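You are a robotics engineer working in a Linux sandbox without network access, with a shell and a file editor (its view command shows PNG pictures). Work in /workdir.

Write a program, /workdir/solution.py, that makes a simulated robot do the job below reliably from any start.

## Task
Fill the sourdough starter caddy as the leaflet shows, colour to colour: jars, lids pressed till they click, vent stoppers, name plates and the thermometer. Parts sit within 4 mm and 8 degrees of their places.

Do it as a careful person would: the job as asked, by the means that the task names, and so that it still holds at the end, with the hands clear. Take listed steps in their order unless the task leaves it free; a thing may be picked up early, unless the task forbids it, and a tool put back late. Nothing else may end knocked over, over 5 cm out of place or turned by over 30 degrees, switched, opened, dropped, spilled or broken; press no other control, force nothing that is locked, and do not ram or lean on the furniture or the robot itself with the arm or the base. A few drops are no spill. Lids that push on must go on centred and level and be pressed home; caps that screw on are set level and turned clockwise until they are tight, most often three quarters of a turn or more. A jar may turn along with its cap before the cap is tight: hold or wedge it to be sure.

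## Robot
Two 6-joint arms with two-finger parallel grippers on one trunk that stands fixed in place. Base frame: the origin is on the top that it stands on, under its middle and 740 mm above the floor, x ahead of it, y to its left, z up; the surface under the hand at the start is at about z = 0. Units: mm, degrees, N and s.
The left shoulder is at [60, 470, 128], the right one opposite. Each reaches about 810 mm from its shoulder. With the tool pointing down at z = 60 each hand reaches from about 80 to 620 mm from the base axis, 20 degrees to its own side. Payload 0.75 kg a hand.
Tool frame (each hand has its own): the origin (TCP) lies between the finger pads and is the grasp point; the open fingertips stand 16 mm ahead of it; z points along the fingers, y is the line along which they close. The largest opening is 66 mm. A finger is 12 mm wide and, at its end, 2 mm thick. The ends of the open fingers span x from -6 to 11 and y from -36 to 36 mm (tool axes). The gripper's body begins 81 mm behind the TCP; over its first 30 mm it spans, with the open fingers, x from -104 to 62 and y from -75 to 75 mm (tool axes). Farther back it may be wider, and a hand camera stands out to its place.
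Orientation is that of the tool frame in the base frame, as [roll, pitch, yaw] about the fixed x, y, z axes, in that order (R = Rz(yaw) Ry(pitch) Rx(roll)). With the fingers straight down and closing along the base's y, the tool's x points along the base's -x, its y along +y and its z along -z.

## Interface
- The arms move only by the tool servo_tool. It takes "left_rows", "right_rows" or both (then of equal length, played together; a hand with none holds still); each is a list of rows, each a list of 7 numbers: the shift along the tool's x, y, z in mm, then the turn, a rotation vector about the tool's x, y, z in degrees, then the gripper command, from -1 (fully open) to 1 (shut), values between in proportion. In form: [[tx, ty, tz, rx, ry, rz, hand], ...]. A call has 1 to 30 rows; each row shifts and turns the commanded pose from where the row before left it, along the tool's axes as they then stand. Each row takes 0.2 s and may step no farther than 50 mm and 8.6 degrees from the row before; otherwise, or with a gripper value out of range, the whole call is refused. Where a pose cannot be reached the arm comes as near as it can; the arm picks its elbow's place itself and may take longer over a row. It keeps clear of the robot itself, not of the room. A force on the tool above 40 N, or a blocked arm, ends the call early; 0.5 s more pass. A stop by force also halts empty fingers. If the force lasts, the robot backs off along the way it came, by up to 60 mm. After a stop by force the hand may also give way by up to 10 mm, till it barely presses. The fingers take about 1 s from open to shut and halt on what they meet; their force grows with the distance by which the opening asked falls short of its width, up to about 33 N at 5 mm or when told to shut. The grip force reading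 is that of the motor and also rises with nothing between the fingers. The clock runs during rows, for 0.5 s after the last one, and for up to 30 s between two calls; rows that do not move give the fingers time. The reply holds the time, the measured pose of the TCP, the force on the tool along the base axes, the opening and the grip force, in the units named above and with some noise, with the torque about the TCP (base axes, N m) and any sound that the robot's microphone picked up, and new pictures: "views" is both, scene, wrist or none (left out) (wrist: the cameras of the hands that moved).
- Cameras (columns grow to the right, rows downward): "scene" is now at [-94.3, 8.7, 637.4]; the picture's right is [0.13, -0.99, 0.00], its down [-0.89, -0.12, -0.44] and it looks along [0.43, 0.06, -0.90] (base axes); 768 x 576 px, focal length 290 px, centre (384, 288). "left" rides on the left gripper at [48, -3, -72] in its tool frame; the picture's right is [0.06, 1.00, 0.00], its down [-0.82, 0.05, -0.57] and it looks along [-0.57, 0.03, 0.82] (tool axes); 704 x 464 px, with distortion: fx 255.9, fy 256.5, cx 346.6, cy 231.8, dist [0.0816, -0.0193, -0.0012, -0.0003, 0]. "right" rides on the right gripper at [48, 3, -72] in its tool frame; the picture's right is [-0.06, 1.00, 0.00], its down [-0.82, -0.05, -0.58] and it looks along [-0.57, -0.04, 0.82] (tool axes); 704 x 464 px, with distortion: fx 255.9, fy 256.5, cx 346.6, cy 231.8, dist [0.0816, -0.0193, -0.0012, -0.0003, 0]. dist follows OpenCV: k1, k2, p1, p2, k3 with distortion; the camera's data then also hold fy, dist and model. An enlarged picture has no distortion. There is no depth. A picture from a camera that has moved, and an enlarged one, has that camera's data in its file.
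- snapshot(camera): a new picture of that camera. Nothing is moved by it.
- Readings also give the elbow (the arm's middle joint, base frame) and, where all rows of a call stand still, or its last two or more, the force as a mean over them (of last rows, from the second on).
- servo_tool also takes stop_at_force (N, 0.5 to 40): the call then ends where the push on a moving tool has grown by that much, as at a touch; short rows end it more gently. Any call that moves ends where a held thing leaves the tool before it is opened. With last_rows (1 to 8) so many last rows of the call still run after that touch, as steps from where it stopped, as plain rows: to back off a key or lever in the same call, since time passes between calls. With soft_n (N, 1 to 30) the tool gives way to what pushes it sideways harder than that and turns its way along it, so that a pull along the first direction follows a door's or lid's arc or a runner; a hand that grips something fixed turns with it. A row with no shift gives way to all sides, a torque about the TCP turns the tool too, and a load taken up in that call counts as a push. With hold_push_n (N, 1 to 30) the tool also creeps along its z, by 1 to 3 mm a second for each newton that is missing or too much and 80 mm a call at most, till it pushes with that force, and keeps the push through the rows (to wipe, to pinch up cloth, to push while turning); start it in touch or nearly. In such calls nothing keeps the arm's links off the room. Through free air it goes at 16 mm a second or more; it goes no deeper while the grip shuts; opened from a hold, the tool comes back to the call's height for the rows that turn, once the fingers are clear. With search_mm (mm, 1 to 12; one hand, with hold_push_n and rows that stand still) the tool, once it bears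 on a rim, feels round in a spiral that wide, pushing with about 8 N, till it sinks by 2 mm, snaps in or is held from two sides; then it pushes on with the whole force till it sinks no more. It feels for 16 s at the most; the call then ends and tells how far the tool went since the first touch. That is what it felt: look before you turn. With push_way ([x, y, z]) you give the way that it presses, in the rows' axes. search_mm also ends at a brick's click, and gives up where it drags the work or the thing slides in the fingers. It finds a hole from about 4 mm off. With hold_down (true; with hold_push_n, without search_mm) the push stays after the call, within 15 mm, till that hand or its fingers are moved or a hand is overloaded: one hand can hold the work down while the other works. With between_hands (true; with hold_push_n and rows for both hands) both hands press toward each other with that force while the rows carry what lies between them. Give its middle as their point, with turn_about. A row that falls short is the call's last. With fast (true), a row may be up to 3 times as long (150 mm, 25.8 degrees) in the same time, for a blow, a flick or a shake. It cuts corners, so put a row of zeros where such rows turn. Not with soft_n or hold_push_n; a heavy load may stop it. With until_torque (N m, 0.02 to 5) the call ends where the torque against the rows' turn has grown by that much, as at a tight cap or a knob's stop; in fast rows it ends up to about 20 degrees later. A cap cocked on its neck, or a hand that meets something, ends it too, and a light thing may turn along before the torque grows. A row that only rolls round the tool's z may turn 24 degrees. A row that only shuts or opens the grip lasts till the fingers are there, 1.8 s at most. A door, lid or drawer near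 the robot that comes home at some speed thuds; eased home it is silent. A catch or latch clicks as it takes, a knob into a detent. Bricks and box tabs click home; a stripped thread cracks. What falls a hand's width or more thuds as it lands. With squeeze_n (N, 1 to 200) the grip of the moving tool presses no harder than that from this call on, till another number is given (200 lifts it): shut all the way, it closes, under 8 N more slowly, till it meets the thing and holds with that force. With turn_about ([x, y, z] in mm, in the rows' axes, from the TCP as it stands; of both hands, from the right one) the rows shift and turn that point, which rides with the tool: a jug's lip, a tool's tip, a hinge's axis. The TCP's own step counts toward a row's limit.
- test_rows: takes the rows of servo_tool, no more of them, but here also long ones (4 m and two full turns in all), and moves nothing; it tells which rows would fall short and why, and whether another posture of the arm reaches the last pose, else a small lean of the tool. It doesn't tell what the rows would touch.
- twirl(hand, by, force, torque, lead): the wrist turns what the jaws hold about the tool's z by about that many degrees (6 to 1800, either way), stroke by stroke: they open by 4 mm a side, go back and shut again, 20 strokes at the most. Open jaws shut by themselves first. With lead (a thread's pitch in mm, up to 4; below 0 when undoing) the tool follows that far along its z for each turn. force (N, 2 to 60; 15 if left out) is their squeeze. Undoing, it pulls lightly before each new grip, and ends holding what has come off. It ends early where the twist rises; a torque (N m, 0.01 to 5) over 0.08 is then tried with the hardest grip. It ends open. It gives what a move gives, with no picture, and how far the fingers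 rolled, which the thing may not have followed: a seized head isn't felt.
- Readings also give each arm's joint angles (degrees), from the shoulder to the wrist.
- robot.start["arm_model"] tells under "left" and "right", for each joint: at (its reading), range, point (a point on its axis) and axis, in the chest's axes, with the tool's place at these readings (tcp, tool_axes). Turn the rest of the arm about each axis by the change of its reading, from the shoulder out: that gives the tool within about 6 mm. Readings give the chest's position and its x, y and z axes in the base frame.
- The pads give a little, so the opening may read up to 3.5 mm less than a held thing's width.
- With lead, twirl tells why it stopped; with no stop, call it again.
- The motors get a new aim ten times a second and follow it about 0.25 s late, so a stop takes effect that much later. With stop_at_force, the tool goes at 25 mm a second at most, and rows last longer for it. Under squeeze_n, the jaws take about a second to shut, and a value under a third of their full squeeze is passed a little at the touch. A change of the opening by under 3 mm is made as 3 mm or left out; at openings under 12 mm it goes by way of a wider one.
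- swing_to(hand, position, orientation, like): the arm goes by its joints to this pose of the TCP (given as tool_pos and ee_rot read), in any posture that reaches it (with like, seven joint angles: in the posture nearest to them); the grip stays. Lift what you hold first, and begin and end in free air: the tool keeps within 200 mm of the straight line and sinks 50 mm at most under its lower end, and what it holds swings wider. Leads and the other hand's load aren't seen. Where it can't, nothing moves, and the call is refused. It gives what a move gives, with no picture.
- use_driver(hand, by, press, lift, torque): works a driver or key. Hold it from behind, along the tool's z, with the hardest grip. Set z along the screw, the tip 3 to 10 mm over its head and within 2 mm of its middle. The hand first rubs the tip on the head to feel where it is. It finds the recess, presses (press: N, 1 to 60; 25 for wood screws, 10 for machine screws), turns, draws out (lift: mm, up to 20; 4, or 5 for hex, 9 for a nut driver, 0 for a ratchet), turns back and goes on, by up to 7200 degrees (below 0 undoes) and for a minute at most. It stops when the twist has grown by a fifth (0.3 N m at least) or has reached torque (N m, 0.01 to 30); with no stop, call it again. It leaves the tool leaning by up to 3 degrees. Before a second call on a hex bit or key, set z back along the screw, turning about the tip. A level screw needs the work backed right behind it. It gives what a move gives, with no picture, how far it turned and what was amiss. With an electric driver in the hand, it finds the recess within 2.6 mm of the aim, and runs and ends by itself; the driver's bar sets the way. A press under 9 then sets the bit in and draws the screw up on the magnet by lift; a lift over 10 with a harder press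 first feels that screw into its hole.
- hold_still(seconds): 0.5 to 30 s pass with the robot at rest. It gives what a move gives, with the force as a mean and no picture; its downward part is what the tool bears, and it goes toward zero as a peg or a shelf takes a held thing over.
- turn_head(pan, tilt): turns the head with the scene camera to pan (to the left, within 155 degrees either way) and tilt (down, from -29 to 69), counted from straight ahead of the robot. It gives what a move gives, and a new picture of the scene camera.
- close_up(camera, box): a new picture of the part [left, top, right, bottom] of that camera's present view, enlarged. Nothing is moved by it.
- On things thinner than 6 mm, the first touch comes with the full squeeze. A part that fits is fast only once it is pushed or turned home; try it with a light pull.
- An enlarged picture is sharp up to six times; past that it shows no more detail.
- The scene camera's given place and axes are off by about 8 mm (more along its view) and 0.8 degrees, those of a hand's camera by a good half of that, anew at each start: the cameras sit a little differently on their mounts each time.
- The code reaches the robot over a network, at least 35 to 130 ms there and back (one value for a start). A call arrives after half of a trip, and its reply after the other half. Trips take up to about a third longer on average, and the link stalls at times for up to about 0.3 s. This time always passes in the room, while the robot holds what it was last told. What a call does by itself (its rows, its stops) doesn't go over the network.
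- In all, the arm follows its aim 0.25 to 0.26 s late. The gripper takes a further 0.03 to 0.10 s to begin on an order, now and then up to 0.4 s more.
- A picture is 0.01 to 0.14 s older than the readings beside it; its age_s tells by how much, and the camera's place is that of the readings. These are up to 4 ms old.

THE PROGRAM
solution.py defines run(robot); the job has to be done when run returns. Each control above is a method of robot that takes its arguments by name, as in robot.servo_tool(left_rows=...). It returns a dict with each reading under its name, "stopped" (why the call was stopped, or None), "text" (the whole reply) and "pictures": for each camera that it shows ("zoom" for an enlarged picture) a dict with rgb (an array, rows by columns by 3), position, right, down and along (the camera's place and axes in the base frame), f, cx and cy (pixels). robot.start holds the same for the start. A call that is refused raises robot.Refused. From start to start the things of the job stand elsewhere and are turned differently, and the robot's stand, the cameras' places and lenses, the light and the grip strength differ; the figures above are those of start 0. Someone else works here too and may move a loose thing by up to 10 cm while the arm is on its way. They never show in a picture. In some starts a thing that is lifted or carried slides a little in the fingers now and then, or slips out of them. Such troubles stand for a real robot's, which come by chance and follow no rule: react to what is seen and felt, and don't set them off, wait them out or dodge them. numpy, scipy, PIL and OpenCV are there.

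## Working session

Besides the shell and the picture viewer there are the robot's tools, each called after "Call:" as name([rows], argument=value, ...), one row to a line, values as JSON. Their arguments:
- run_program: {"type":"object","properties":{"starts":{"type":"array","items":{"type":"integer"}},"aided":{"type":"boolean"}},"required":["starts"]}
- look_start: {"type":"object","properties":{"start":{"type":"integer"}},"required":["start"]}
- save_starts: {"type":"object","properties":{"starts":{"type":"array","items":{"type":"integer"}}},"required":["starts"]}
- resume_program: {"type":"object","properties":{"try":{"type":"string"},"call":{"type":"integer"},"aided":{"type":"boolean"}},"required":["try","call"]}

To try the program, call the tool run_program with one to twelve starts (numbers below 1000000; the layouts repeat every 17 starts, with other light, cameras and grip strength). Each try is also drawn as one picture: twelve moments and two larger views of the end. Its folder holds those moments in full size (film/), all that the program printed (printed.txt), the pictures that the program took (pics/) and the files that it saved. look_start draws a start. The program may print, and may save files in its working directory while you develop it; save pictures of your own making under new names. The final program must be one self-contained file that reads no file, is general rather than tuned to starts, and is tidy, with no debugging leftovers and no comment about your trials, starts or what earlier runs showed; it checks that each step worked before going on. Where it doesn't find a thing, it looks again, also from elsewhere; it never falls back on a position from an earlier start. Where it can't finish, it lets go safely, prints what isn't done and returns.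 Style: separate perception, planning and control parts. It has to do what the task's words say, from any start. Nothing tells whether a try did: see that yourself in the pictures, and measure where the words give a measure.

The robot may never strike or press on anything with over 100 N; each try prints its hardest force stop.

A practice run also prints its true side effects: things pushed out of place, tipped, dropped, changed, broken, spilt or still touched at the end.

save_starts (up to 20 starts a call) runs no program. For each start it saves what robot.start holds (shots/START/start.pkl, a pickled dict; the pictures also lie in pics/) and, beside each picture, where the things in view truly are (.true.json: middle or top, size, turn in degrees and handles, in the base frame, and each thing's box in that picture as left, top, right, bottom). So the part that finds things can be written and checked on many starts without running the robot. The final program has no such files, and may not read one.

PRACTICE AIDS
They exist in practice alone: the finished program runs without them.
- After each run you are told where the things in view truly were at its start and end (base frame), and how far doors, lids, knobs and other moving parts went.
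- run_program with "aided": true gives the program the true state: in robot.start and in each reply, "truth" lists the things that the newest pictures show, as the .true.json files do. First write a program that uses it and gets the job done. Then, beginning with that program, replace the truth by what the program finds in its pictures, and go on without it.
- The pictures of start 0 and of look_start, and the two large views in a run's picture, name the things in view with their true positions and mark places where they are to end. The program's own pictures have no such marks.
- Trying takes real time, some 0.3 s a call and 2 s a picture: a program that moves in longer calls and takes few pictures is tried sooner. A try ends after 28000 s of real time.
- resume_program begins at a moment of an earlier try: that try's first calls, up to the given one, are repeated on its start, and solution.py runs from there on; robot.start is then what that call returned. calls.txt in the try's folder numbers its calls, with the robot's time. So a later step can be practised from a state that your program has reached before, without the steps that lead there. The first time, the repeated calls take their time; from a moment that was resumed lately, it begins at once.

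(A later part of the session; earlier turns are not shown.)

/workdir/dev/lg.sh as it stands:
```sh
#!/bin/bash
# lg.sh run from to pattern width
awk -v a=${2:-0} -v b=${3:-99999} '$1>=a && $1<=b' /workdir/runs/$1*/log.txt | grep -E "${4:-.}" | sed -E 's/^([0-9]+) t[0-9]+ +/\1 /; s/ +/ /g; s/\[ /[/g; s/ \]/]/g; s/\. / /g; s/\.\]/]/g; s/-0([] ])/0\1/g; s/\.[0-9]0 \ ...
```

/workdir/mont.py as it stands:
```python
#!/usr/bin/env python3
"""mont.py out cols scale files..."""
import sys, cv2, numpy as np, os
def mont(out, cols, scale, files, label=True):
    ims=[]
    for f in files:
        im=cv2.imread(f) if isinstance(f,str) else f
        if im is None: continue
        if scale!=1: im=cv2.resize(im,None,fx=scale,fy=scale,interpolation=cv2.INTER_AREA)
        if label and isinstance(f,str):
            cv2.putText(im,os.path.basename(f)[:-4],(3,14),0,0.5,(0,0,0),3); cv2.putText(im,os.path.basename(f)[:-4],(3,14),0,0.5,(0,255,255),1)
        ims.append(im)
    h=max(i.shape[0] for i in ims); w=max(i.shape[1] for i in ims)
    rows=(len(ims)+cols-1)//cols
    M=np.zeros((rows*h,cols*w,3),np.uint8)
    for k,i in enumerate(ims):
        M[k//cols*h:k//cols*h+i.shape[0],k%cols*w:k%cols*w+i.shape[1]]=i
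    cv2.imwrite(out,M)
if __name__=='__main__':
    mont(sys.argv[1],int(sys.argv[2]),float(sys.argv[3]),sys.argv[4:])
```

```bash
cd /workdir; for s in 1 2 3; do dev/lg.sh 018_start90000$s 80 200 'plan|hand|  caddy|insp|near|second|put|grip|pois|lower|height' 130 | head -17; done; python3 mont.py v/a.png 4 0.65 $(for s in 1 2 3; do ls runs/018_start90000$s/o/*_held.jpg | head -4; done)
```

```text
82 plan thermometer 8.74 [(1, [403.0, -40.0], 'R', -80)]
86 nearby 0 [-0.9 1.7 1.5 -1.1 -2.2 -0.4]
88 second look 0.87 [0.6 -0.9 1.6 0.3 0.5 0.6] T[-3 -1.5 3.7] tilt 84/82
93 TROUBLE stopped in row 1 (right hand): the force on the tool passed its limit at 46 N (the readings are from after the stop); t
107 plan thermometer inf []
117 plan thermometer inf []
127 plan thermometer inf []
82 plan thermometer 7.65 [(1, [210.0, 85.0], 'L', -80)]
85 nearby 0.79 [2.5 1.7 0.8 -0.5 1 -0.1]
87 second look 0.77 [-0.2 0 -0.2 -0.1 0.4 -0.2] T[5.3 0.6 -0.8] tilt 87/88
93 gripped 33.20 4.00 6.50
98 in hand 0.52 65 [0.9 0 -3.1 -0.4 -1 -0.1] w 32.20 T[57.1 13.5 -48.8] tilt 13/88
98 put 0.08 True
100 in hand 0.62 85 [2.5 0 0.9 -0.1 -1.2 0] w 32.20 T[25.4 -43.2 -52.1] tilt 1/89
101 caddy 0.94 245 [1.7 0.7 0 -0.1 0.2 0]
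103 in hand 0.60 83 [1.8 0 -2.4 -0.2 0.1 0] w 32.20 T[23.7 -40.7 -50.5] tilt 0/90
104 caddy 0.91 225 [1.6 0.7 -0.1 -0.1 0.2 0]
106 poised [1 -0.4 -2.2] -3.00
114 lower 29.6/2N 18.7/3N 10.2/4N 4.6/2N 3.5/4N -0.7/4N -4.1/4N -7.0/4N [0.8 -0.7 -7 0.1 -0.1 -0.1]
115 in hand 0.66 96 [-1.6 0 -1 0 -2.5 0] w 32.20 T[24 -42.5 -49.5] tilt 3/90
116 height [2.1 -2.9 -6.5 -2.2 -1.3 0]
118 in hand 0.53 77 [1.9 0.1 -0.7 0.1 1.5 0] w 32.20 T[23.5 -41 -48.2] tilt 1/90
119 caddy 0.93 224 [1.6 0.7 -0.3 -0.1 0.1 0]
125 poised [0.9 -0.7 -4.6] -0.70
82 plan thermometer 10.22 [(1, [239.0, 22.0], 'R', -80)]
85 nearby 0 [3.3 0.5 1.3 -1.7 -0.2 2.1]
87 second look 0.79 [0.1 -0.8 0.8 0.3 0 0.2] T[-0.7 -1.2 3.5] tilt 84/82
91 gripped 42.50 3.20 14.60
105 plan thermometer 11.79 [(1, [239.0, 22.0], 'R', -90)]
108 nearby 0.73 [-0.9 4.3 -2.5 3.3 0.1 -0.7]
110 second look 0.59 [0.2 0 0.8 0.5 0 0.1] T[-1.5 3.9 1] tilt 81/82
113 gripped 32.90 3.90 4.10
118 in hand 0.61 68 [9.3 -0.2 3 -0.3 14.8 0] w 32.00 T[-18.2 45 -47.4] tilt 22/83
118 put 1.24 True
120 in hand 0.67 86 [2.3 -0.4 -2.4 0.3 1.5 -0.2] w 32.00 T[21.5 50.6 -33.9] tilt 1/67
121 caddy 0.75 59 [0.6 -1.3 -0.5 -0.2 0 0.3]
123 in hand 0.66 85 [1.4 0 -0.6 0.1 2.3 0] w 32.00 T[20.7 49.9 -33.5] tilt 3/67
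124 caddy 0.80 75 [0.5 -0.7 -0.3 -0.3 0 0.2]
132 poised [0.9 1.9 -3.1] 3.30
140 lower 27.9/1N 21.8/2N 10.3/4N 8.0/4N 1.3/4N -1.0/1N -3.9/0N -9.8/2N [0.1 0.5 -9.9 0.3 -0.1 0]
141 in hand 0.67 67 [0.7 0.1 -1.2 0.2 -0.3 -0.1] w 32.00 T[20.8 50 -30.3] tilt 0/64ls: cannot access 'runs/018_start900001/o/*_held.jpg': No such file or directory
```

View /workdir/v/a.png

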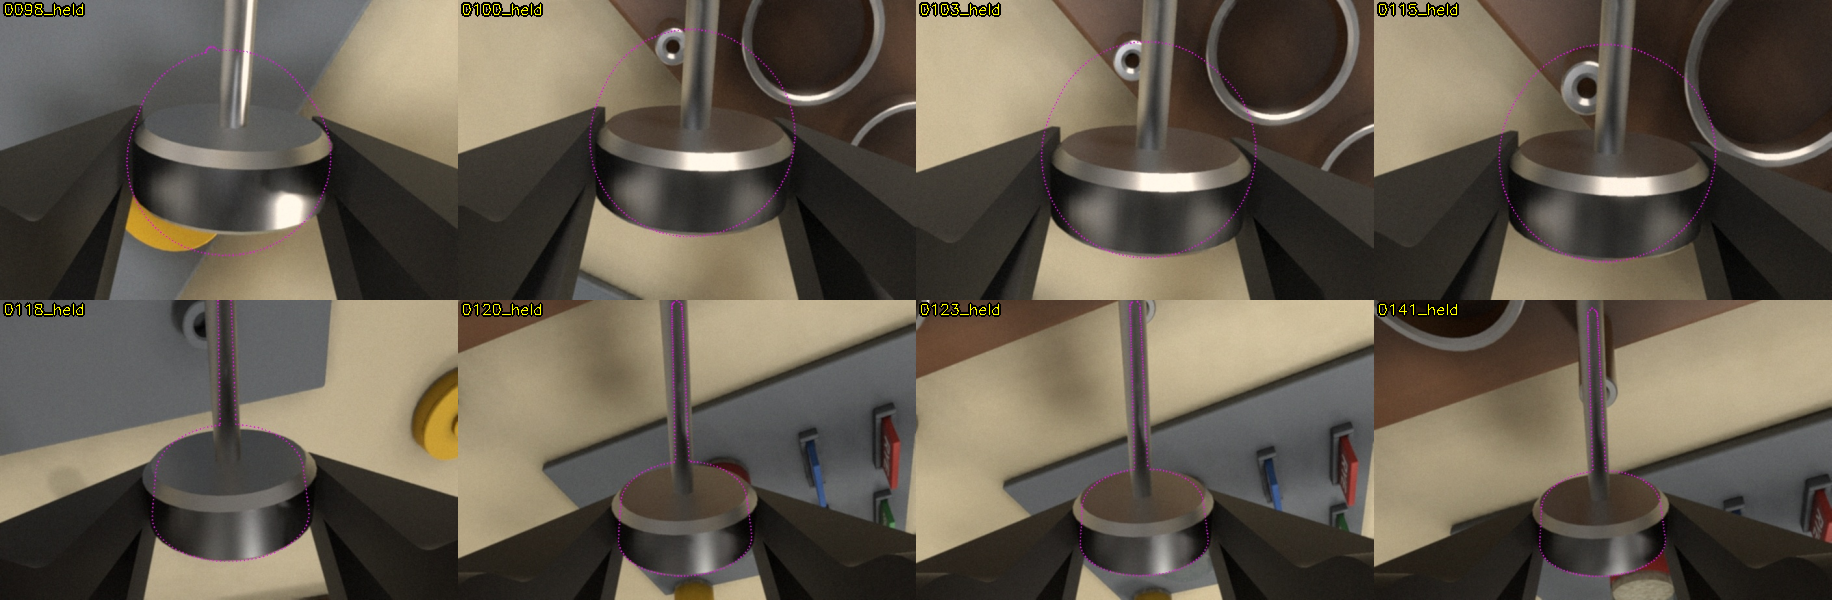

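```bash
cd /workdir; wc -l src/*; cat src/00_head.py src/10_geometry.py src/12_robot.py
```

```text
    16 src/00_head.py
   142 src/10_geometry.py
   115 src/12_robot.py
   126 src/14_things.py
   380 src/20_vision.py
   301 src/30_find.py
   261 src/40_plan.py
   253 src/60_control.py
   262 src/70_hand.py
   202 src/80_job.py
  2058 total
"""Fills the sourdough starter caddy: jars, lids, vent stoppers, name plates, thermometer.

The file has five parts: models (geometry, the robot, the things of the job), perception,
planning, control, and the job itself.  Units are mm, degrees and N.  A pose is a 4 x 4 matrix.
"""
import functools
import itertools
from dataclasses import dataclass, field, replace

import cv2
import numpy as np
from scipy.optimize import least_squares
from scipy.spatial.transform import Rotation

cv2.setNumThreads(1)

# ======================================================================================
# Models: geometry
# ======================================================================================

X, Y, Z = np.eye(3)


def frame(rotation=np.eye(3), position=(0, 0, 0)):
    rotation, position = np.asarray(rotation, float), np.asarray(position, float)
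    pose = np.zeros(np.broadcast_shapes(rotation.shape[:-2], position.shape[:-1]) + (4, 4))
    pose[..., :3, :3], pose[..., :3, 3], pose[..., 3, 3] = rotation, position, 1
    return pose


def shift(offset):
    return frame(position=offset)


def turn(vector):
    """Rotation matrices of rotation vectors."""
    vector = np.asarray(vector, float)
    matrices = Rotation.from_rotvec(np.radians(vector.reshape(-1, 3))).as_matrix()
    return matrices.reshape(vector.shape[:-1] + (3, 3))


def about(axis, angle):
    """Rotation matrices about one unit axis."""
    angle = np.radians(np.asarray(angle, float))[..., None, None]
    cross = np.array([[0, -axis[2], axis[1]], [axis[2], 0, -axis[0]], [-axis[1], axis[0], 0]])
    return np.eye(3) + np.sin(angle) * cross + (1 - np.cos(angle)) * (cross @ cross)


def turn_vector(rotation):
    return np.degrees(Rotation.from_matrix(rotation).as_rotvec())


def turn_between(a, b):
    """The least rotation that takes the direction a to b."""
    return turn(unit(np.cross(a, b)) * angle_between(a, b))


def inverse(pose):
    back = np.swapaxes(pose[..., :3, :3], -1, -2)
    return frame(back, -(back @ pose[..., :3, 3:])[..., 0])


def placed(pose, points):
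    """Points given in a pose's frame, in the frame that the pose is given in."""
    points = np.asarray(points, float)
    if points.ndim == 1:
        return pose[..., :3, :3] @ points + pose[..., :3, 3]
    return points @ np.swapaxes(pose[..., :3, :3], -1, -2) + pose[..., None, :3, 3]


def length(vector):
    return np.linalg.norm(vector, axis=-1)


def unit(vector):
    return vector / (length(vector)[..., None] + 1e-12)


def angle_between(a, b):
    return np.degrees(np.arccos(np.clip((unit(a) * unit(b)).sum(-1), -1, 1)))


def heading(vector):
    return np.degrees(np.arctan2(vector[..., 1], vector[..., 0]))


def difference(pose, other):
    """Shift and turn, as six numbers, that lead from the other pose to this one."""
    return np.r_[pose[:3, 3] - other[:3, 3], turn_vector(pose[:3, :3] @ other[:3, :3].T)]


def close_to(pose, other, distance, angle):
    step = difference(pose, other)
    return length(step[:3]) < distance and length(step[3:]) < angle


def nudged(pose, step):
    return frame(turn(step[..., 3:]) @ pose[:3, :3], pose[:3, 3] + step[..., :3])


def spokes(count):
    """Level unit vectors, evenly spread round the circle."""
    return about(Z, np.arange(count) * 360 / count)[:, :, 0]


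def grid(*values):
    return np.array(list(itertools.product(*values)), float)


@dataclass
class Solid:
    """A box (half sizes x, y) or a round piece (foot and top radius) between two heights."""
    is_round: bool
    a: float
    b: float
    low: float
    high: float
    pose: np.ndarray = field(default_factory=frame)

    def at(self, pose):
        return Solid(self.is_round, self.a, self.b, self.low, self.high, pose @ self.pose)

    def corners(self, count=48):
        if self.is_round:
            ring = spokes(count)
            points = np.r_[self.a * ring + self.low * Z, self.b * ring + self.high * Z]
        else:
            points = grid((-self.a, self.a), (-self.b, self.b), (self.low, self.high))
        return placed(self.pose, points)

    def distance(self, points):
        """Signed distance of points from the solid; a cone counts as a cylinder."""
        local = (points - self.pose[:3, 3]) @ self.pose[:3, :3]
        x, y = local[..., 0], local[..., 1]
        over = np.abs(local[..., 2] - (self.low + self.high) / 2) - (self.high - self.low) / 2
        if self.is_round:
            side = np.sqrt(x * x + y * y) - max(self.a, self.b)
        else:
            side = self._join(np.abs(x) - self.a, np.abs(y) - self.b)
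        return self._join(side, over)

    @staticmethod
    def _join(a, b):
        return np.where((a > 0) & (b > 0), np.sqrt(a * a + b * b), np.maximum(a, b))


def box(half_x, half_y, low, high, x=0, y=0):
    return Solid(False, half_x, half_y, low, high, shift([x, y, 0]))


def drum(radius, low, high, x=0, y=0):
    return Solid(True, radius, radius, low, high, shift([x, y, 0]))


def cone(foot_radius, top_radius, low, high):
    return Solid(True, foot_radius, top_radius, low, high)


# ======================================================================================
# Models: the robot
# ======================================================================================

SHOULDER = {"left": np.array([60, 470, 128.0]), "right": np.array([60, -470, 128.0])}
JOINT_SIGNS = {"left": np.array([-1, 1, 1, -1, 1, -1]), "right": np.ones(6)}
UPPER_ARM, UPPER_ARM_BEND, FOREARM, HAND_LENGTH = 305.85, 11.227, 300.0, 199.7
FULL_OPENING = 66.0
FINGERTIP = np.array([3.5, 0, 16.0])        # midway between the fingers' ends, tool frame
ROBOT_BASE = [drum(52, 0, 30), drum(32, 0, 500).at(frame(about(Y, -14)))] + [
    solid for x, y, _ in SHOULDER.values() for solid in (drum(120, 0, 22, x, y), drum(75, 0, 85, x, y), drum(50, 0, 160, x, y))]


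def forward(side, joints):
    """Tool pose, wrist and elbow for waist, shoulder, elbow, forearm, pitch and roll angles."""
    q = np.moveaxis(np.asarray(joints, float), -1, 0)
    waist = about(Z, q[0])
    elbow = SHOULDER[side] + UPPER_ARM * (waist @ about(Y, q[1] + UPPER_ARM_BEND))[..., 2]
    forearm = waist @ about(Y, q[1] + q[2])
    wrist = elbow + FOREARM * forearm[..., 2]
    hand = forearm @ about(Z, q[3]) @ about(Y, q[4]) @ about(Z, q[5])
    return frame(hand, wrist + HAND_LENGTH * hand[..., 2]), wrist, elbow


def backward(side, pose):
    """Joint angles for tool poses; the elbow comes out straight where they are too far."""
    reach = pose[..., :3, 3] - HAND_LENGTH * pose[..., :3, 2] - SHOULDER[side]
    cosine = (length(reach) ** 2 - UPPER_ARM ** 2 - FOREARM ** 2) / (2 * UPPER_ARM * FOREARM)
    bend = np.arccos(np.clip(cosine, -1, 1))
    lean = (np.arctan2(length(reach[..., :2]), reach[..., 2])
            - np.arctan2(FOREARM * np.sin(bend), UPPER_ARM + FOREARM * np.cos(bend)))
    forearm = about(Z, heading(reach)) @ about(Y, np.degrees(lean + bend))
    hand = np.swapaxes(forearm, -1, -2) @ pose[..., :3, :3]
    return np.stack([heading(reach),
                     np.degrees(lean) - UPPER_ARM_BEND,
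                     np.degrees(bend) + UPPER_ARM_BEND,
                     heading(hand[..., 2]),
                     angle_between(hand[..., 2], Z),
                     np.degrees(np.arctan2(hand[..., 2, 1], -hand[..., 2, 0]))], -1)


def jacobian(side, joints, point=(0, 0, 0)):
    """How far a point of the tool moves for a degree at each joint."""
    spots = placed(forward(side, joints + np.r_[np.zeros((1, 6)), 1e-3 * np.eye(6)])[0], point)
    return (spots[1:] - spots[0]).T / 1e-3


class ArmModel:
    """Where the tool and its camera truly are for the joint angles that the motors read."""

    SPREAD = np.array([1.5, 1, 1, 2, 2.5, 10, 10, 2, 2, 2, 2, 1, 1, 5])

    def __init__(self, side, camera):
        self.side = side
        self.nominal_camera = camera        # in the tool frame, as the robot reports it
        self.camera = camera
        self.errors = np.zeros(14)          # five joint offsets, base shift, tool shift and turn

    def tool(self, joints, errors=None):
        offsets, base, tool = self._split(self.errors if errors is None else errors)
        return base @ forward(self.side, joints + offsets)[0] @ tool

    def joints(self, pose):
        offsets, base, tool = self._split(self.errors)
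        return backward(self.side, inverse(base) @ pose @ inverse(tool)) - offsets

    def slopes(self, joints, point):
        offsets, _, tool = self._split(self.errors)
        return jacobian(self.side, joints + offsets, placed(tool, point))

    def calibrate(self, sightings, landmark):
        """Fits the errors to (joints, landmark in the tool frame, its covariance) triples."""
        joints, seen, covariances = map(np.array, zip(*sightings))
        floor = np.diag([0.3] * 3 + [0.1] * 3) ** 2
        weights = np.linalg.inv(np.linalg.cholesky(covariances + floor))

        def residuals(errors):
            misses = [weight @ difference(pose, landmark)
                      for weight, pose in zip(weights, self.tool(joints, errors) @ seen)]
            return np.r_[np.concatenate(misses), errors / self.SPREAD]

        self.errors = least_squares(residuals, self.errors, loss="soft_l1", f_scale=2).x
        return length((self.tool(joints) @ seen)[:, :3, 3] - landmark[:3, 3])

    @staticmethod
    def _split(errors):
        return np.r_[errors[:5], 0], shift(errors[5:8]), frame(turn(errors[11:]), errors[8:11])


def on_fingers(points, opening):
    """Points given as (x, outward from the inner face, z) on both fingers, in the tool frame."""
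    points = np.asarray(points, float) + opening / 2 * Y
    return [points, points * [1, -1, 1]]


def finger_hulls(opening):
    """Corners of convex pieces that cover the fingers as the hand's camera sees them."""
    wedge = [(-1.2, 0, 16), (8.7, 0, 16), (-1.2, 2, 16), (8.7, 2, 16), (24.5, 0, -44),
             (20, 26.2, -40), (-31, 8, -64), (-17, 0, -64), (-17, 38, -64), (25, 37, -62)]
    root = [(x, out, z) for out in (0, 34)
            for x, z in ((25, -45), (31, -52), (32.5, -58), (29, -62), (10, -62))]
    return on_fingers(wedge, opening) + on_fingers(root, opening)


def hand_balls(opening):
    """Balls (x, y, z, radius) in the tool frame that cover the hand, the fingers' ends first."""
    balls = []
    for back in (0, 7, 15, 24, 35, 48, 62, 78):
        thickness, xs = 2 + 0.43 * back, np.linspace(-1 - 0.36 * back, 9 + 0.26 * back, 3)
        balls += [(x, way * (opening / 2 + out), 16 - back, back / 20)
                  for x in xs for out in (0, thickness) for way in (1, -1)]
    balls += [(x, y, -101, 24) for x in (-14, 14) for y in (-54, -27, 0, 27, 54)]
    return np.array(balls + [(52, 0, -88, 28), (-85, 0, -106, 29), (-50, 0, -125, 26), (0, 0, -140, 42)])
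```

```bash
cd /workdir; cat src/14_things.py src/40_plan.py
```

```text
# ======================================================================================
# Models: the things of the job
# ======================================================================================

COLOURS = ("red", "yellow", "green", "blue")
STEPS = ("jar", "lid", "stopper", "plate", "thermometer")

# The caddy's frame lies on the table under its middle; x runs along the row, y to the tube.
PLACE_X = (-120.0, -40.0, 40.0, 120.0)
BOARD = box(163, 67, 0, 24)
RING_Y, RING_TOP, RING_INNER, RING_OUTER = 8.0, 40.5, 26.8, 31.0
SLOT_Y, SLOT_TOP, SLOT_INNER, SLOT_OUTER = -50.0, 33.5, (26.75, 3.25), (30.5, 6.5)
TUBE_Y, TUBE_TOP, TUBE_RADIUS = 54.0, 64.0, 6.0

# A part's frame lies in its middle with z up; a plate's face looks along -y.
SHAPES = {
    "jar": [drum(26, -39, 24.2), drum(23.6, 24.2, 39)],
    "lid": [drum(27.5, -9, 4.1), drum(10, 4.1, 9)],
    "stopper": [cone(3.6, 4.8, -13, -9.2), drum(4.8, -9.2, -2), drum(9, -2, 11), cone(9, 7.5, 11, 13)],
    "plate": [box(26, 2.5, -18, 18)],
    "thermometer": [cone(0.5, 2, -59, -55), drum(2, -55, 47), drum(17, 47, 58.7)],
}
SUNK_UP_TO = {"jar": -20, "lid": -10, "stopper": -3, "plate": -4, "thermometer": -15}
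LID_BORE = 24.5
JAR_BAND, VENT = drum(26.05, -31, 5.8), drum(5.05, 0, 7.3)
STARTER_RADIUS, STARTER_LEVEL = 24.2, {"red": 12, "yellow": 19, "green": 15.5, "blue": 10.5}


def orientations(tilt, count, sweep=360):
    return list(about(Z, np.arange(count) * sweep / count) @ about(X, tilt))


RESTING = {
    "jar": orientations(0, 1) + orientations(15, 6) + orientations(90, 20) + orientations(50, 12) + orientations(180, 1),
    "lid": orientations(0, 1) + orientations(20, 6) + orientations(90, 16) + orientations(180, 1),
    "stopper": orientations(0, 1) + orientations(85, 16) + orientations(180, 1),
    "plate": orientations(0, 18, 180) + orientations(90, 12, 180),
    "thermometer": orientations(82, 90),
}
SEAT = {"jar": (RING_Y, 63), "lid": (RING_Y, 100), "stopper": (RING_Y, 111),
        "plate": (SLOT_Y, 42), "thermometer": (TUBE_Y, 83)}

# The two parts boards; x points away from the end with the holders.
MAT = box(149.6, 129.6, 0, 10)
PLATE_HOLDERS = [box(7, 32, 10, 19, x, y) for x in (-125, -70) for y in (-52, 48)]
SOCKETS = [drum(10, 10, 21, -85, y) for y in (-85, -28, 28, 85)] + [drum(8, 10, 52, -40, -115)]

# The leaflet's frame lies in the middle of its foot; its face looks along -x.
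LEAFLET, LEAFLET_LEAN = box(2, 210, 0, 297, 2), 27


def aligned(kind, pose, like):
    """Of the poses in which a part looks the same, the one that is turned most like another."""
    if kind == "plate":
        rotations = pose[:3, :3] @ turn(180 * np.eye(4)[:, 1:])
        return frame(max(rotations, key=lambda rotation: np.trace(rotation.T @ like[:3, :3])), pose[:3, 3])
    return frame(turn_between(like[:3, 2], pose[:3, 2]) @ like[:3, :3], pose[:3, 3])


@dataclass(eq=False)
class Part:
    kind: str
    colour: str = None
    pose: np.ndarray = None     # None while it is not known where the part is
    place: int = None           # its place in the caddy, once it sits there

    def __str__(self):
        return f"{self.colour} {self.kind}" if self.colour else self.kind

    def solids(self):
        return [] if self.pose is None else [solid.at(self.pose) for solid in SHAPES[self.kind]]


class Bench:
    """What is known of the table and of everything on it."""

    def __init__(self):
        self.table = self.caddy = self.leaflet = self.colour_order = None
        self.mats = []
        self.parts = [Part(kind, colour) for kind in ("jar", "lid", "plate") for colour in COLOURS]
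        self.parts += [Part("stopper") for _ in COLOURS] + [Part("thermometer")]

    def slabs(self):
        return [MAT.at(mat) for mat in self.mats] + [BOARD.at(self.caddy)]

    def mat_rims(self):
        rims = [box(MAT.a, 1, 0, MAT.high, 0, y) for y in (-MAT.b, MAT.b)]
        rims += [box(1, MAT.b, 0, MAT.high, x, 0) for x in (-MAT.a, MAT.a)]
        return [rim.at(mat) for rim in rims for mat in self.mats]

    def fittings(self):
        """Holders, sockets, rings, slots and tubes."""
        steel = [drum(TUBE_RADIUS, 0, TUBE_TOP, 0, TUBE_Y)]
        for x in PLACE_X:
            steel += [drum(RING_OUTER, 0, RING_TOP, x, RING_Y), box(*SLOT_OUTER, 0, SLOT_TOP, x, SLOT_Y)]
        groups = zip([self.caddy] + self.mats, (steel, PLATE_HOLDERS, SOCKETS))
        return [solid.at(pose) for pose, solids in groups for solid in solids]

    def others(self, part=None):
        return [solid for other in self.parts if other is not part for solid in other.solids()]

    def floor(self, points):
        """The height of the table, mat or caddy under points."""
        points = np.asarray(points) * [1, 1, 0] + Z
        return np.max([slab.high * (slab.distance(points) < 0) for slab in self.slabs()], 0)

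    def move_caddy(self, pose):
        for part in self.parts:
            if part.pose is not None and self.floor(part.pose[:3, 3]) == BOARD.high:
                part.pose = pose @ inverse(self.caddy) @ part.pose
        self.caddy = pose

    def slots(self):
        return [self.seat("plate", place) for place in range(len(PLACE_X))]

    def homes(self, kind):
        """The poses in which holders keep this kind of part standing."""
        if kind != "plate":
            return []
        return self.slots() + [self.mats[0] @ holder.pose @ frame(about(Z, -90), 28 * Z) for holder in PLATE_HOLDERS]

    def seat(self, kind, place):
        x = 0 if kind == "thermometer" else PLACE_X[place]
        return self.caddy @ shift([x, *SEAT[kind]])



# ======================================================================================
# Planning: grips, places to regrip, and ways through the air
# ======================================================================================

@dataclass
class Handling:
    """How a kind of part is held and put in its place."""
    width: float        # between the fingers
    height: float       # of the grip on the part's axis
    depth: float        # of that point behind the fingers' ends
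    hover: float        # from where the hand comes straight down on it, or with it
    travel: float       # from the rim of its place down to its seat
    touch: float        # the force by which it is known to have come to rest
    lean_cost: float    # of putting it in with a hand that leans by 30 degrees


HANDLING = {
    "jar": Handling(52, 12, 13, 70, 16.5, 12, 2.0),
    "lid": Handling(55, -2, 4.5, 50, 11, 8, 4.0),
    "stopper": Handling(18, 6.5, 5.5, 50, 11, 8, 1.5),
    "plate": Handling(52, 7, 9, 55, 9.5, 7, 0.7),
    "thermometer": Handling(34, 53, 10, 65, 40, 6, 2.0),
}
# How a part can be set down on the way: its tilt, the number of headings, the cost of the risk.
LAYOVERS = {
    "jar": [(0, 1, 0), (90, 8, 2)],
    "lid": [(0, 1, 0), (90, 4, 8)],
    "stopper": [(0, 1, 2), (90, 8, 3)],
    "plate": [(0, 18, 5)],
    "thermometer": [(82, 8, 1)],
}
PARKED = {side: backward(side, frame(about(Y, 180), shoulder * [0, 0.915, 0] + [300, 0, 320]))
          for side, shoulder in SHOULDER.items()}
LOWEST_JOINTS = np.array([-170, -95, 30, -140, 15, -166])
HIGHEST_JOINTS = np.array([170, 66, 170, 140, 119, 166])
GRIP_ANGLES = sorted({way * angle for way in (1, -1) for angle in (0, 8, 16, 24, 32, 40, 48, 56, 64, 72, 80, 90, 105, 120, 135)})
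REGRIP_COST = 6.0
LID_PRESS = 33.0
DANGLING_SQUEEZE, DANGLING_RISE = 3.5, 125.0


@dataclass
class Move:
    """One hand takes a part at a tool pose, to set it down at a pose of the part."""
    side: str
    take: np.ndarray
    target: np.ndarray


def openings(kind):
    """How wide the fingers are to take a part, and to leave it."""
    return min(HANDLING[kind].width + 16, FULL_OPENING), HANDLING[kind].width + 8


@functools.cache
def grips(kind):
    """Tool poses in the part's frame; those in one row hold the part alike."""
    headings = np.arange(90, 450, 180 if kind == "plate" else 15)
    rotations = about(Z, headings) @ about(Y, np.array(GRIP_ANGLES)[:, None] + 180)
    poses = frame(rotations, HANDLING[kind].height * Z) @ shift(HANDLING[kind].depth * Z - FINGERTIP)
    return poses.reshape(-1, 1, 4, 4) if kind == "plate" else poses


def centred(kind, held):
    """A part's pose in the tool frame, once the shutting fingers have lined it up."""
    if kind == "plate":
        rotation = turn_between(held[:3, 0], np.sign(held[1, 0]) * Y)
    else:
        rotation = turn_between(held[:3, 2], held[:3, 2] * [1, 0, 1])
    gripped = HANDLING[kind].height * Z
    return frame(rotation @ held[:3, :3], placed(held, gripped) * [1, 0, 1]) @ shift(-gripped)


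def lifted(tool, height):
    """A tool pose raised without closing in on what is between its fingers."""
    across = tool[..., :3, 1]
    return shift(height * unit(Z - across * across[..., 2:])) @ tool


def posture_cost(model, tools, hover):
    """Infinite where the arm cannot get to the poses and above them, high near its limits."""
    joints = model.joints(np.array([tools, lifted(tools, hover)]))
    room = np.minimum(joints - LOWEST_JOINTS, HIGHEST_JOINTS - joints).min(0)
    cost = (ramp(room, [10, 8, 25, 60, 15, 40], np.zeros(6)) ** 2 * [1, 1, 4, 2, 2, 0.5]).sum(-1)
    cost += (tools[..., 2, 1] / 0.25) ** 2 + 0.2 * (joints[0, ..., 5] / 180) ** 2
    return np.where((room > 0).all(-1) & (np.abs(tools[..., 2, 1]) < 0.6), cost, np.inf)


def gaps(solids, points, within=150):
    """The distance of points from the nearest of the solids that are near their middle."""
    flat = points.reshape(-1, 3)
    middle = (flat.min(0) + flat.max(0)) / 2
    reach = length(flat - middle).max() + within
    return functools.reduce(np.minimum, (solid.distance(points) for solid in solids if solid.distance(middle) < reach),
                            np.full(points.shape[:-1], float(within)))


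class Planner:
    """Plans for one part, or for an empty hand, among everything else on the bench."""

    def __init__(self, bench, models, part=None):
        self.bench, self.models, self.part = bench, models, part
        self.ground = [replace(bench.table, a=2000, b=2000)]
        self.ground += [replace(slab, a=slab.a + 4, b=slab.b + 4) for slab in bench.slabs()]
        self.things = bench.others(part) + bench.fittings() + ROBOT_BASE + [LEAFLET.at(bench.leaflet)]

    def crowding_cost(self, tools, opening):
        """Infinite where the hand would touch something on its way down, high where it is close."""
        balls = hand_balls(opening)
        points = placed(np.array([lifted(tools, height) for height in (0, 20, 50)]), balls[:, :3])
        to_things = (gaps(self.things, points, 60) - balls[:, 3]).min((0, 2))
        to_ground = gaps(self.ground, points[0], 60) - balls[:, 3]
        gap = np.minimum(to_things, to_ground[:, balls[:, 2] < -25].min(1) - 3)
        overhang = (self.bench.table.distance(points[0] * [1, 1, 0] - 15 * Z) + balls[:, 3]).max(1)
        cost = 5 * ramp(gap, 13, 0) ** 2 + ((overhang - 30).clip(0) / 25) ** 2
        return np.where((gap > 0.5) & (to_ground.min(1) > 0.5), cost, np.inf)

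    def free_spots(self):
        """Level spots with room around them, spread over the table."""
        spots = grid(range(100, 561, 20), range(-460, 461, 20), [0])
        floors = self.bench.floor(spots[:, None] + np.r_[spokes(12) * 25, spokes(16) * 45])
        spots[:, 2] = floors.max(1)
        room = gaps(self.things, spots + 12 * Z, 110) * (np.ptp(floors, axis=1) == 0) * (spots[:, 2] < BOARD.high)
        chosen = []
        for spot in spots[np.argsort(np.abs(spots[:, 1]) / 20 - room)][:(room > 55).sum()]:
            if all(length(spot - other) > 45 + abs(spot[1]) / 4 for other in chosen):
                chosen.append(spot)
        return chosen

    def layovers(self):
        """Poses in which the part can be set down to be taken anew, each with a cost of its own."""
        kind = self.part.kind
        for slot in self.bench.slots() if kind == "plate" else []:
            if gaps(self.bench.others(), slot[None, :3, 3]) > 10:
                yield from ((slot @ frame(about(Z, way)), 2) for way in (0, 180))
        for spot in self.free_spots():
            for tilt, count, cost in LAYOVERS[kind]:
                for rotation in orientations(tilt, count):
                    pose = frame(rotation, spot - (surface(kind) @ rotation[2]).min() * Z)
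                    points = placed(pose, surface(kind))
                    if gaps(self.things, points).min() > 25 and np.ptp(self.bench.floor(points)) == 0:
                        yield pose, cost + length(spot - self.part.pose[:3, 3]) / 1000

    def stances(self, tools, lean_cost=1.0):
        """For each hand, the cost of tool poses, things around aside."""
        leaning = lean_cost * (angle_between(tools[..., :3, 2], -Z) / 30) ** 2
        leaning += 3 * ramp(tools[..., 2, 0], -0.3, -0.8)      # the camera would look past the work
        return np.array([posture_cost(model, tools, HANDLING[self.part.kind].hover) + leaning for model in self.models.values()])

    def add_crowding(self, costs, tools, opening):
        possible = np.isfinite(costs).any(0)
        if possible.any():
            costs[:, possible] += self.crowding_cost(tools[possible], opening)

    def way_to_put(self, held, target):
        """For a part in the hand: the target, or failing that a layover, and the tool pose there."""
        kind = self.part.kind
        spun = frame(about(Z, np.arange(0, 360, 360 if kind == "plate" else 10))) @ inverse(held)

        def best_at(pose, extra):
            costs = self.stances(pose @ spun)
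            self.add_crowding(costs, pose @ spun, openings(kind)[1] - 2)
            return costs.min() + extra, pose, pose @ spun[costs.argmin()]

        best = (np.inf,) if target is None else best_at(target, 0)
        if np.isinf(best[0]):
            best = min(itertools.starmap(best_at, self.layovers()), key=lambda option: option[0], default=best)
        dbg('  put', best[0], best[-1] is not None and len(best) > 1 and best[1] is target)  #dbg
        return best[1:] if np.isfinite(best[0]) else None

    def next_move(self, seat, setbacks=()):
        """The first move of the cheapest way to the seat; tool poses that failed cost more."""
        kind = self.part.kind
        poses, extras = [self.part.pose, seat], [np.inf, 0]
        costs = [self.stances(self.part.pose @ grips(kind)), self.stances(seat @ grips(kind), HANDLING[kind].lean_cost)]
        if kind == "thermometer":
            # It is taken with its stem on the camera's side, and swings down to hang from the fingers.
            costs[0][:, np.array(GRIP_ANGLES) > 0] = np.inf
            costs[1][:, np.array(GRIP_ANGLES) != -8] = np.inf
        for pose, cost, opening in zip(poses, costs, openings(kind)):
            self.add_crowding(cost, pose @ grips(kind), opening)
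            for side, tool in setbacks:
                apart = np.abs((pose @ grips(kind) - tool)[..., :3, :] * [40, 40, 40, 1]).max((-1, -2))
                cost[list(self.models).index(side)] += 1.5 * ramp(apart, 30, 10)
        if kind == "thermometer":
            costs[1][:] = costs[1].min(1, keepdims=True)
        checked, way = {0, 1}, self.cheapest_way(costs, extras)
        if way[0] > 2 * REGRIP_COST:
            for pose, extra in self.layovers():
                poses.append(pose)
                extras.append(extra)
                costs.append(self.stances(pose @ grips(kind)))
            way = self.cheapest_way(costs, extras)
        while unchecked := {stop for stop, _ in way[1]} - checked:
            for stop in unchecked:
                self.add_crowding(costs[stop], poses[stop] @ grips(kind), openings(kind)[0])
            checked |= unchecked
            way = self.cheapest_way(costs, extras)
        dbg('plan', self.part, way[0], [(stop, poses[stop][:2, 3].round().tolist(), 'LR'[hold[0]], GRIP_ANGLES[hold[1] // (1 + (kind == 'plate'))]) for stop, hold in way[1]])  #dbg
        if not way[1]:
            return None
        stop, hold = way[1][0]
        return Move(list(self.models)[hold[0]], poses[0] @ grips(kind)[hold[1], costs[0][hold].argmin()], poses[stop])

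    @staticmethod
    def cheapest_way(costs, extras):
        """The cost and the (stop, (hand, grip)) legs of the best way from stop 0 to stop 1."""
        holding = np.array([cost.min(-1).ravel() for cost in costs])
        remaining = np.where(np.arange(len(costs)) == 1, 0, np.inf)
        for _ in range(4):
            putting = holding + (remaining + extras)[:, None]
            taking = holding + putting.min(0)
            remaining = np.minimum(remaining, REGRIP_COST + taking.min(1))
        stop, legs = 0, []
        while stop != 1 and np.isfinite(remaining[0]):
            hold = taking[stop].argmin()
            stop = int(putting[:, hold].argmin())
            legs.append((stop, np.unravel_index(hold, costs[0].shape[:2])))
        return remaining[0], legs

    def clearances(self, side, joints, opening, load=None):
        """How near the arm and its load (points in the tool frame) come to anything."""
        balls = hand_balls(opening)
        if load is not None:
            balls = np.r_[balls, np.c_[load, np.zeros(len(load))]]
        _, wrist, elbow = forward(side, joints)
        forearm = np.linspace(wrist, elbow, 6, axis=1)
        points = np.concatenate([placed(self.models[side].tool(joints), balls[:, :3]), forearm], 1)
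        return (gaps(self.things + self.ground, points) - np.r_[balls[:, 3], [45] * 6]).min(1)

    def raised(self, side, joints, height):
        """The joints with the tool at a height, drawn in as far as the arm's reach demands."""
        model = self.models[side]
        tool = model.tool(joints)
        tool[2, 3] = max(height, tool[2, 3])
        while (joints := model.joints(tool))[2] < LOWEST_JOINTS[2]:
            tool[:3, 3] -= 4 * about(Z, joints[0])[:, 0]
        return joints.clip(LOWEST_JOINTS, HIGHEST_JOINTS)

    def route(self, side, start, goal, opening, load=None):
        """Joint waypoints of a low way that keeps its distance from everything, if there is one."""
        heights = self.models[side].tool(np.array([start, goal]))[:, 2, 3]
        best = (-10, None)
        for detour, rise in itertools.product(range(4), (-np.inf, 0, 30, 60, 100, 140, 190)):
            up, down = ([end] + [np.r_[self.raised(side, end, low + share * (heights.max() + rise - low))[:5], end[5]]
                                 for share in (0.5, 1)] for end, low in zip((start, goal), heights))
            tucked = [np.r_[end[0], PARKED[side][1:5], end[5]] for end in (start, goal)]
            across = ([], [np.r_[down[-1][0], up[-1][1:]]], [np.r_[up[-1][0], down[-1][1:]]], tucked)[detour]
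            waypoints = np.array(up + across + down[::-1])
            path = np.vstack([np.linspace(a, b, int(np.abs((b - a) / [2, 2, 3, 4, 4, 10]).max()) + 2)
                              for a, b in zip(waypoints, waypoints[1:])])
            free = self.clearances(side, path, opening, load)
            gone = np.r_[0, np.cumsum(length(np.diff(forward(side, path)[0][:, :3, 3], axis=0)))]
            needed = np.minimum(np.minimum(free[0] + gone / 6, free[-1] + (gone[-1] - gone) / 6) - 3, 22)
            best = max(best, ((free - needed).min(), waypoints[1:]), key=lambda option: option[0])
            if best[0] >= 0:
                break
        return best[1]
```

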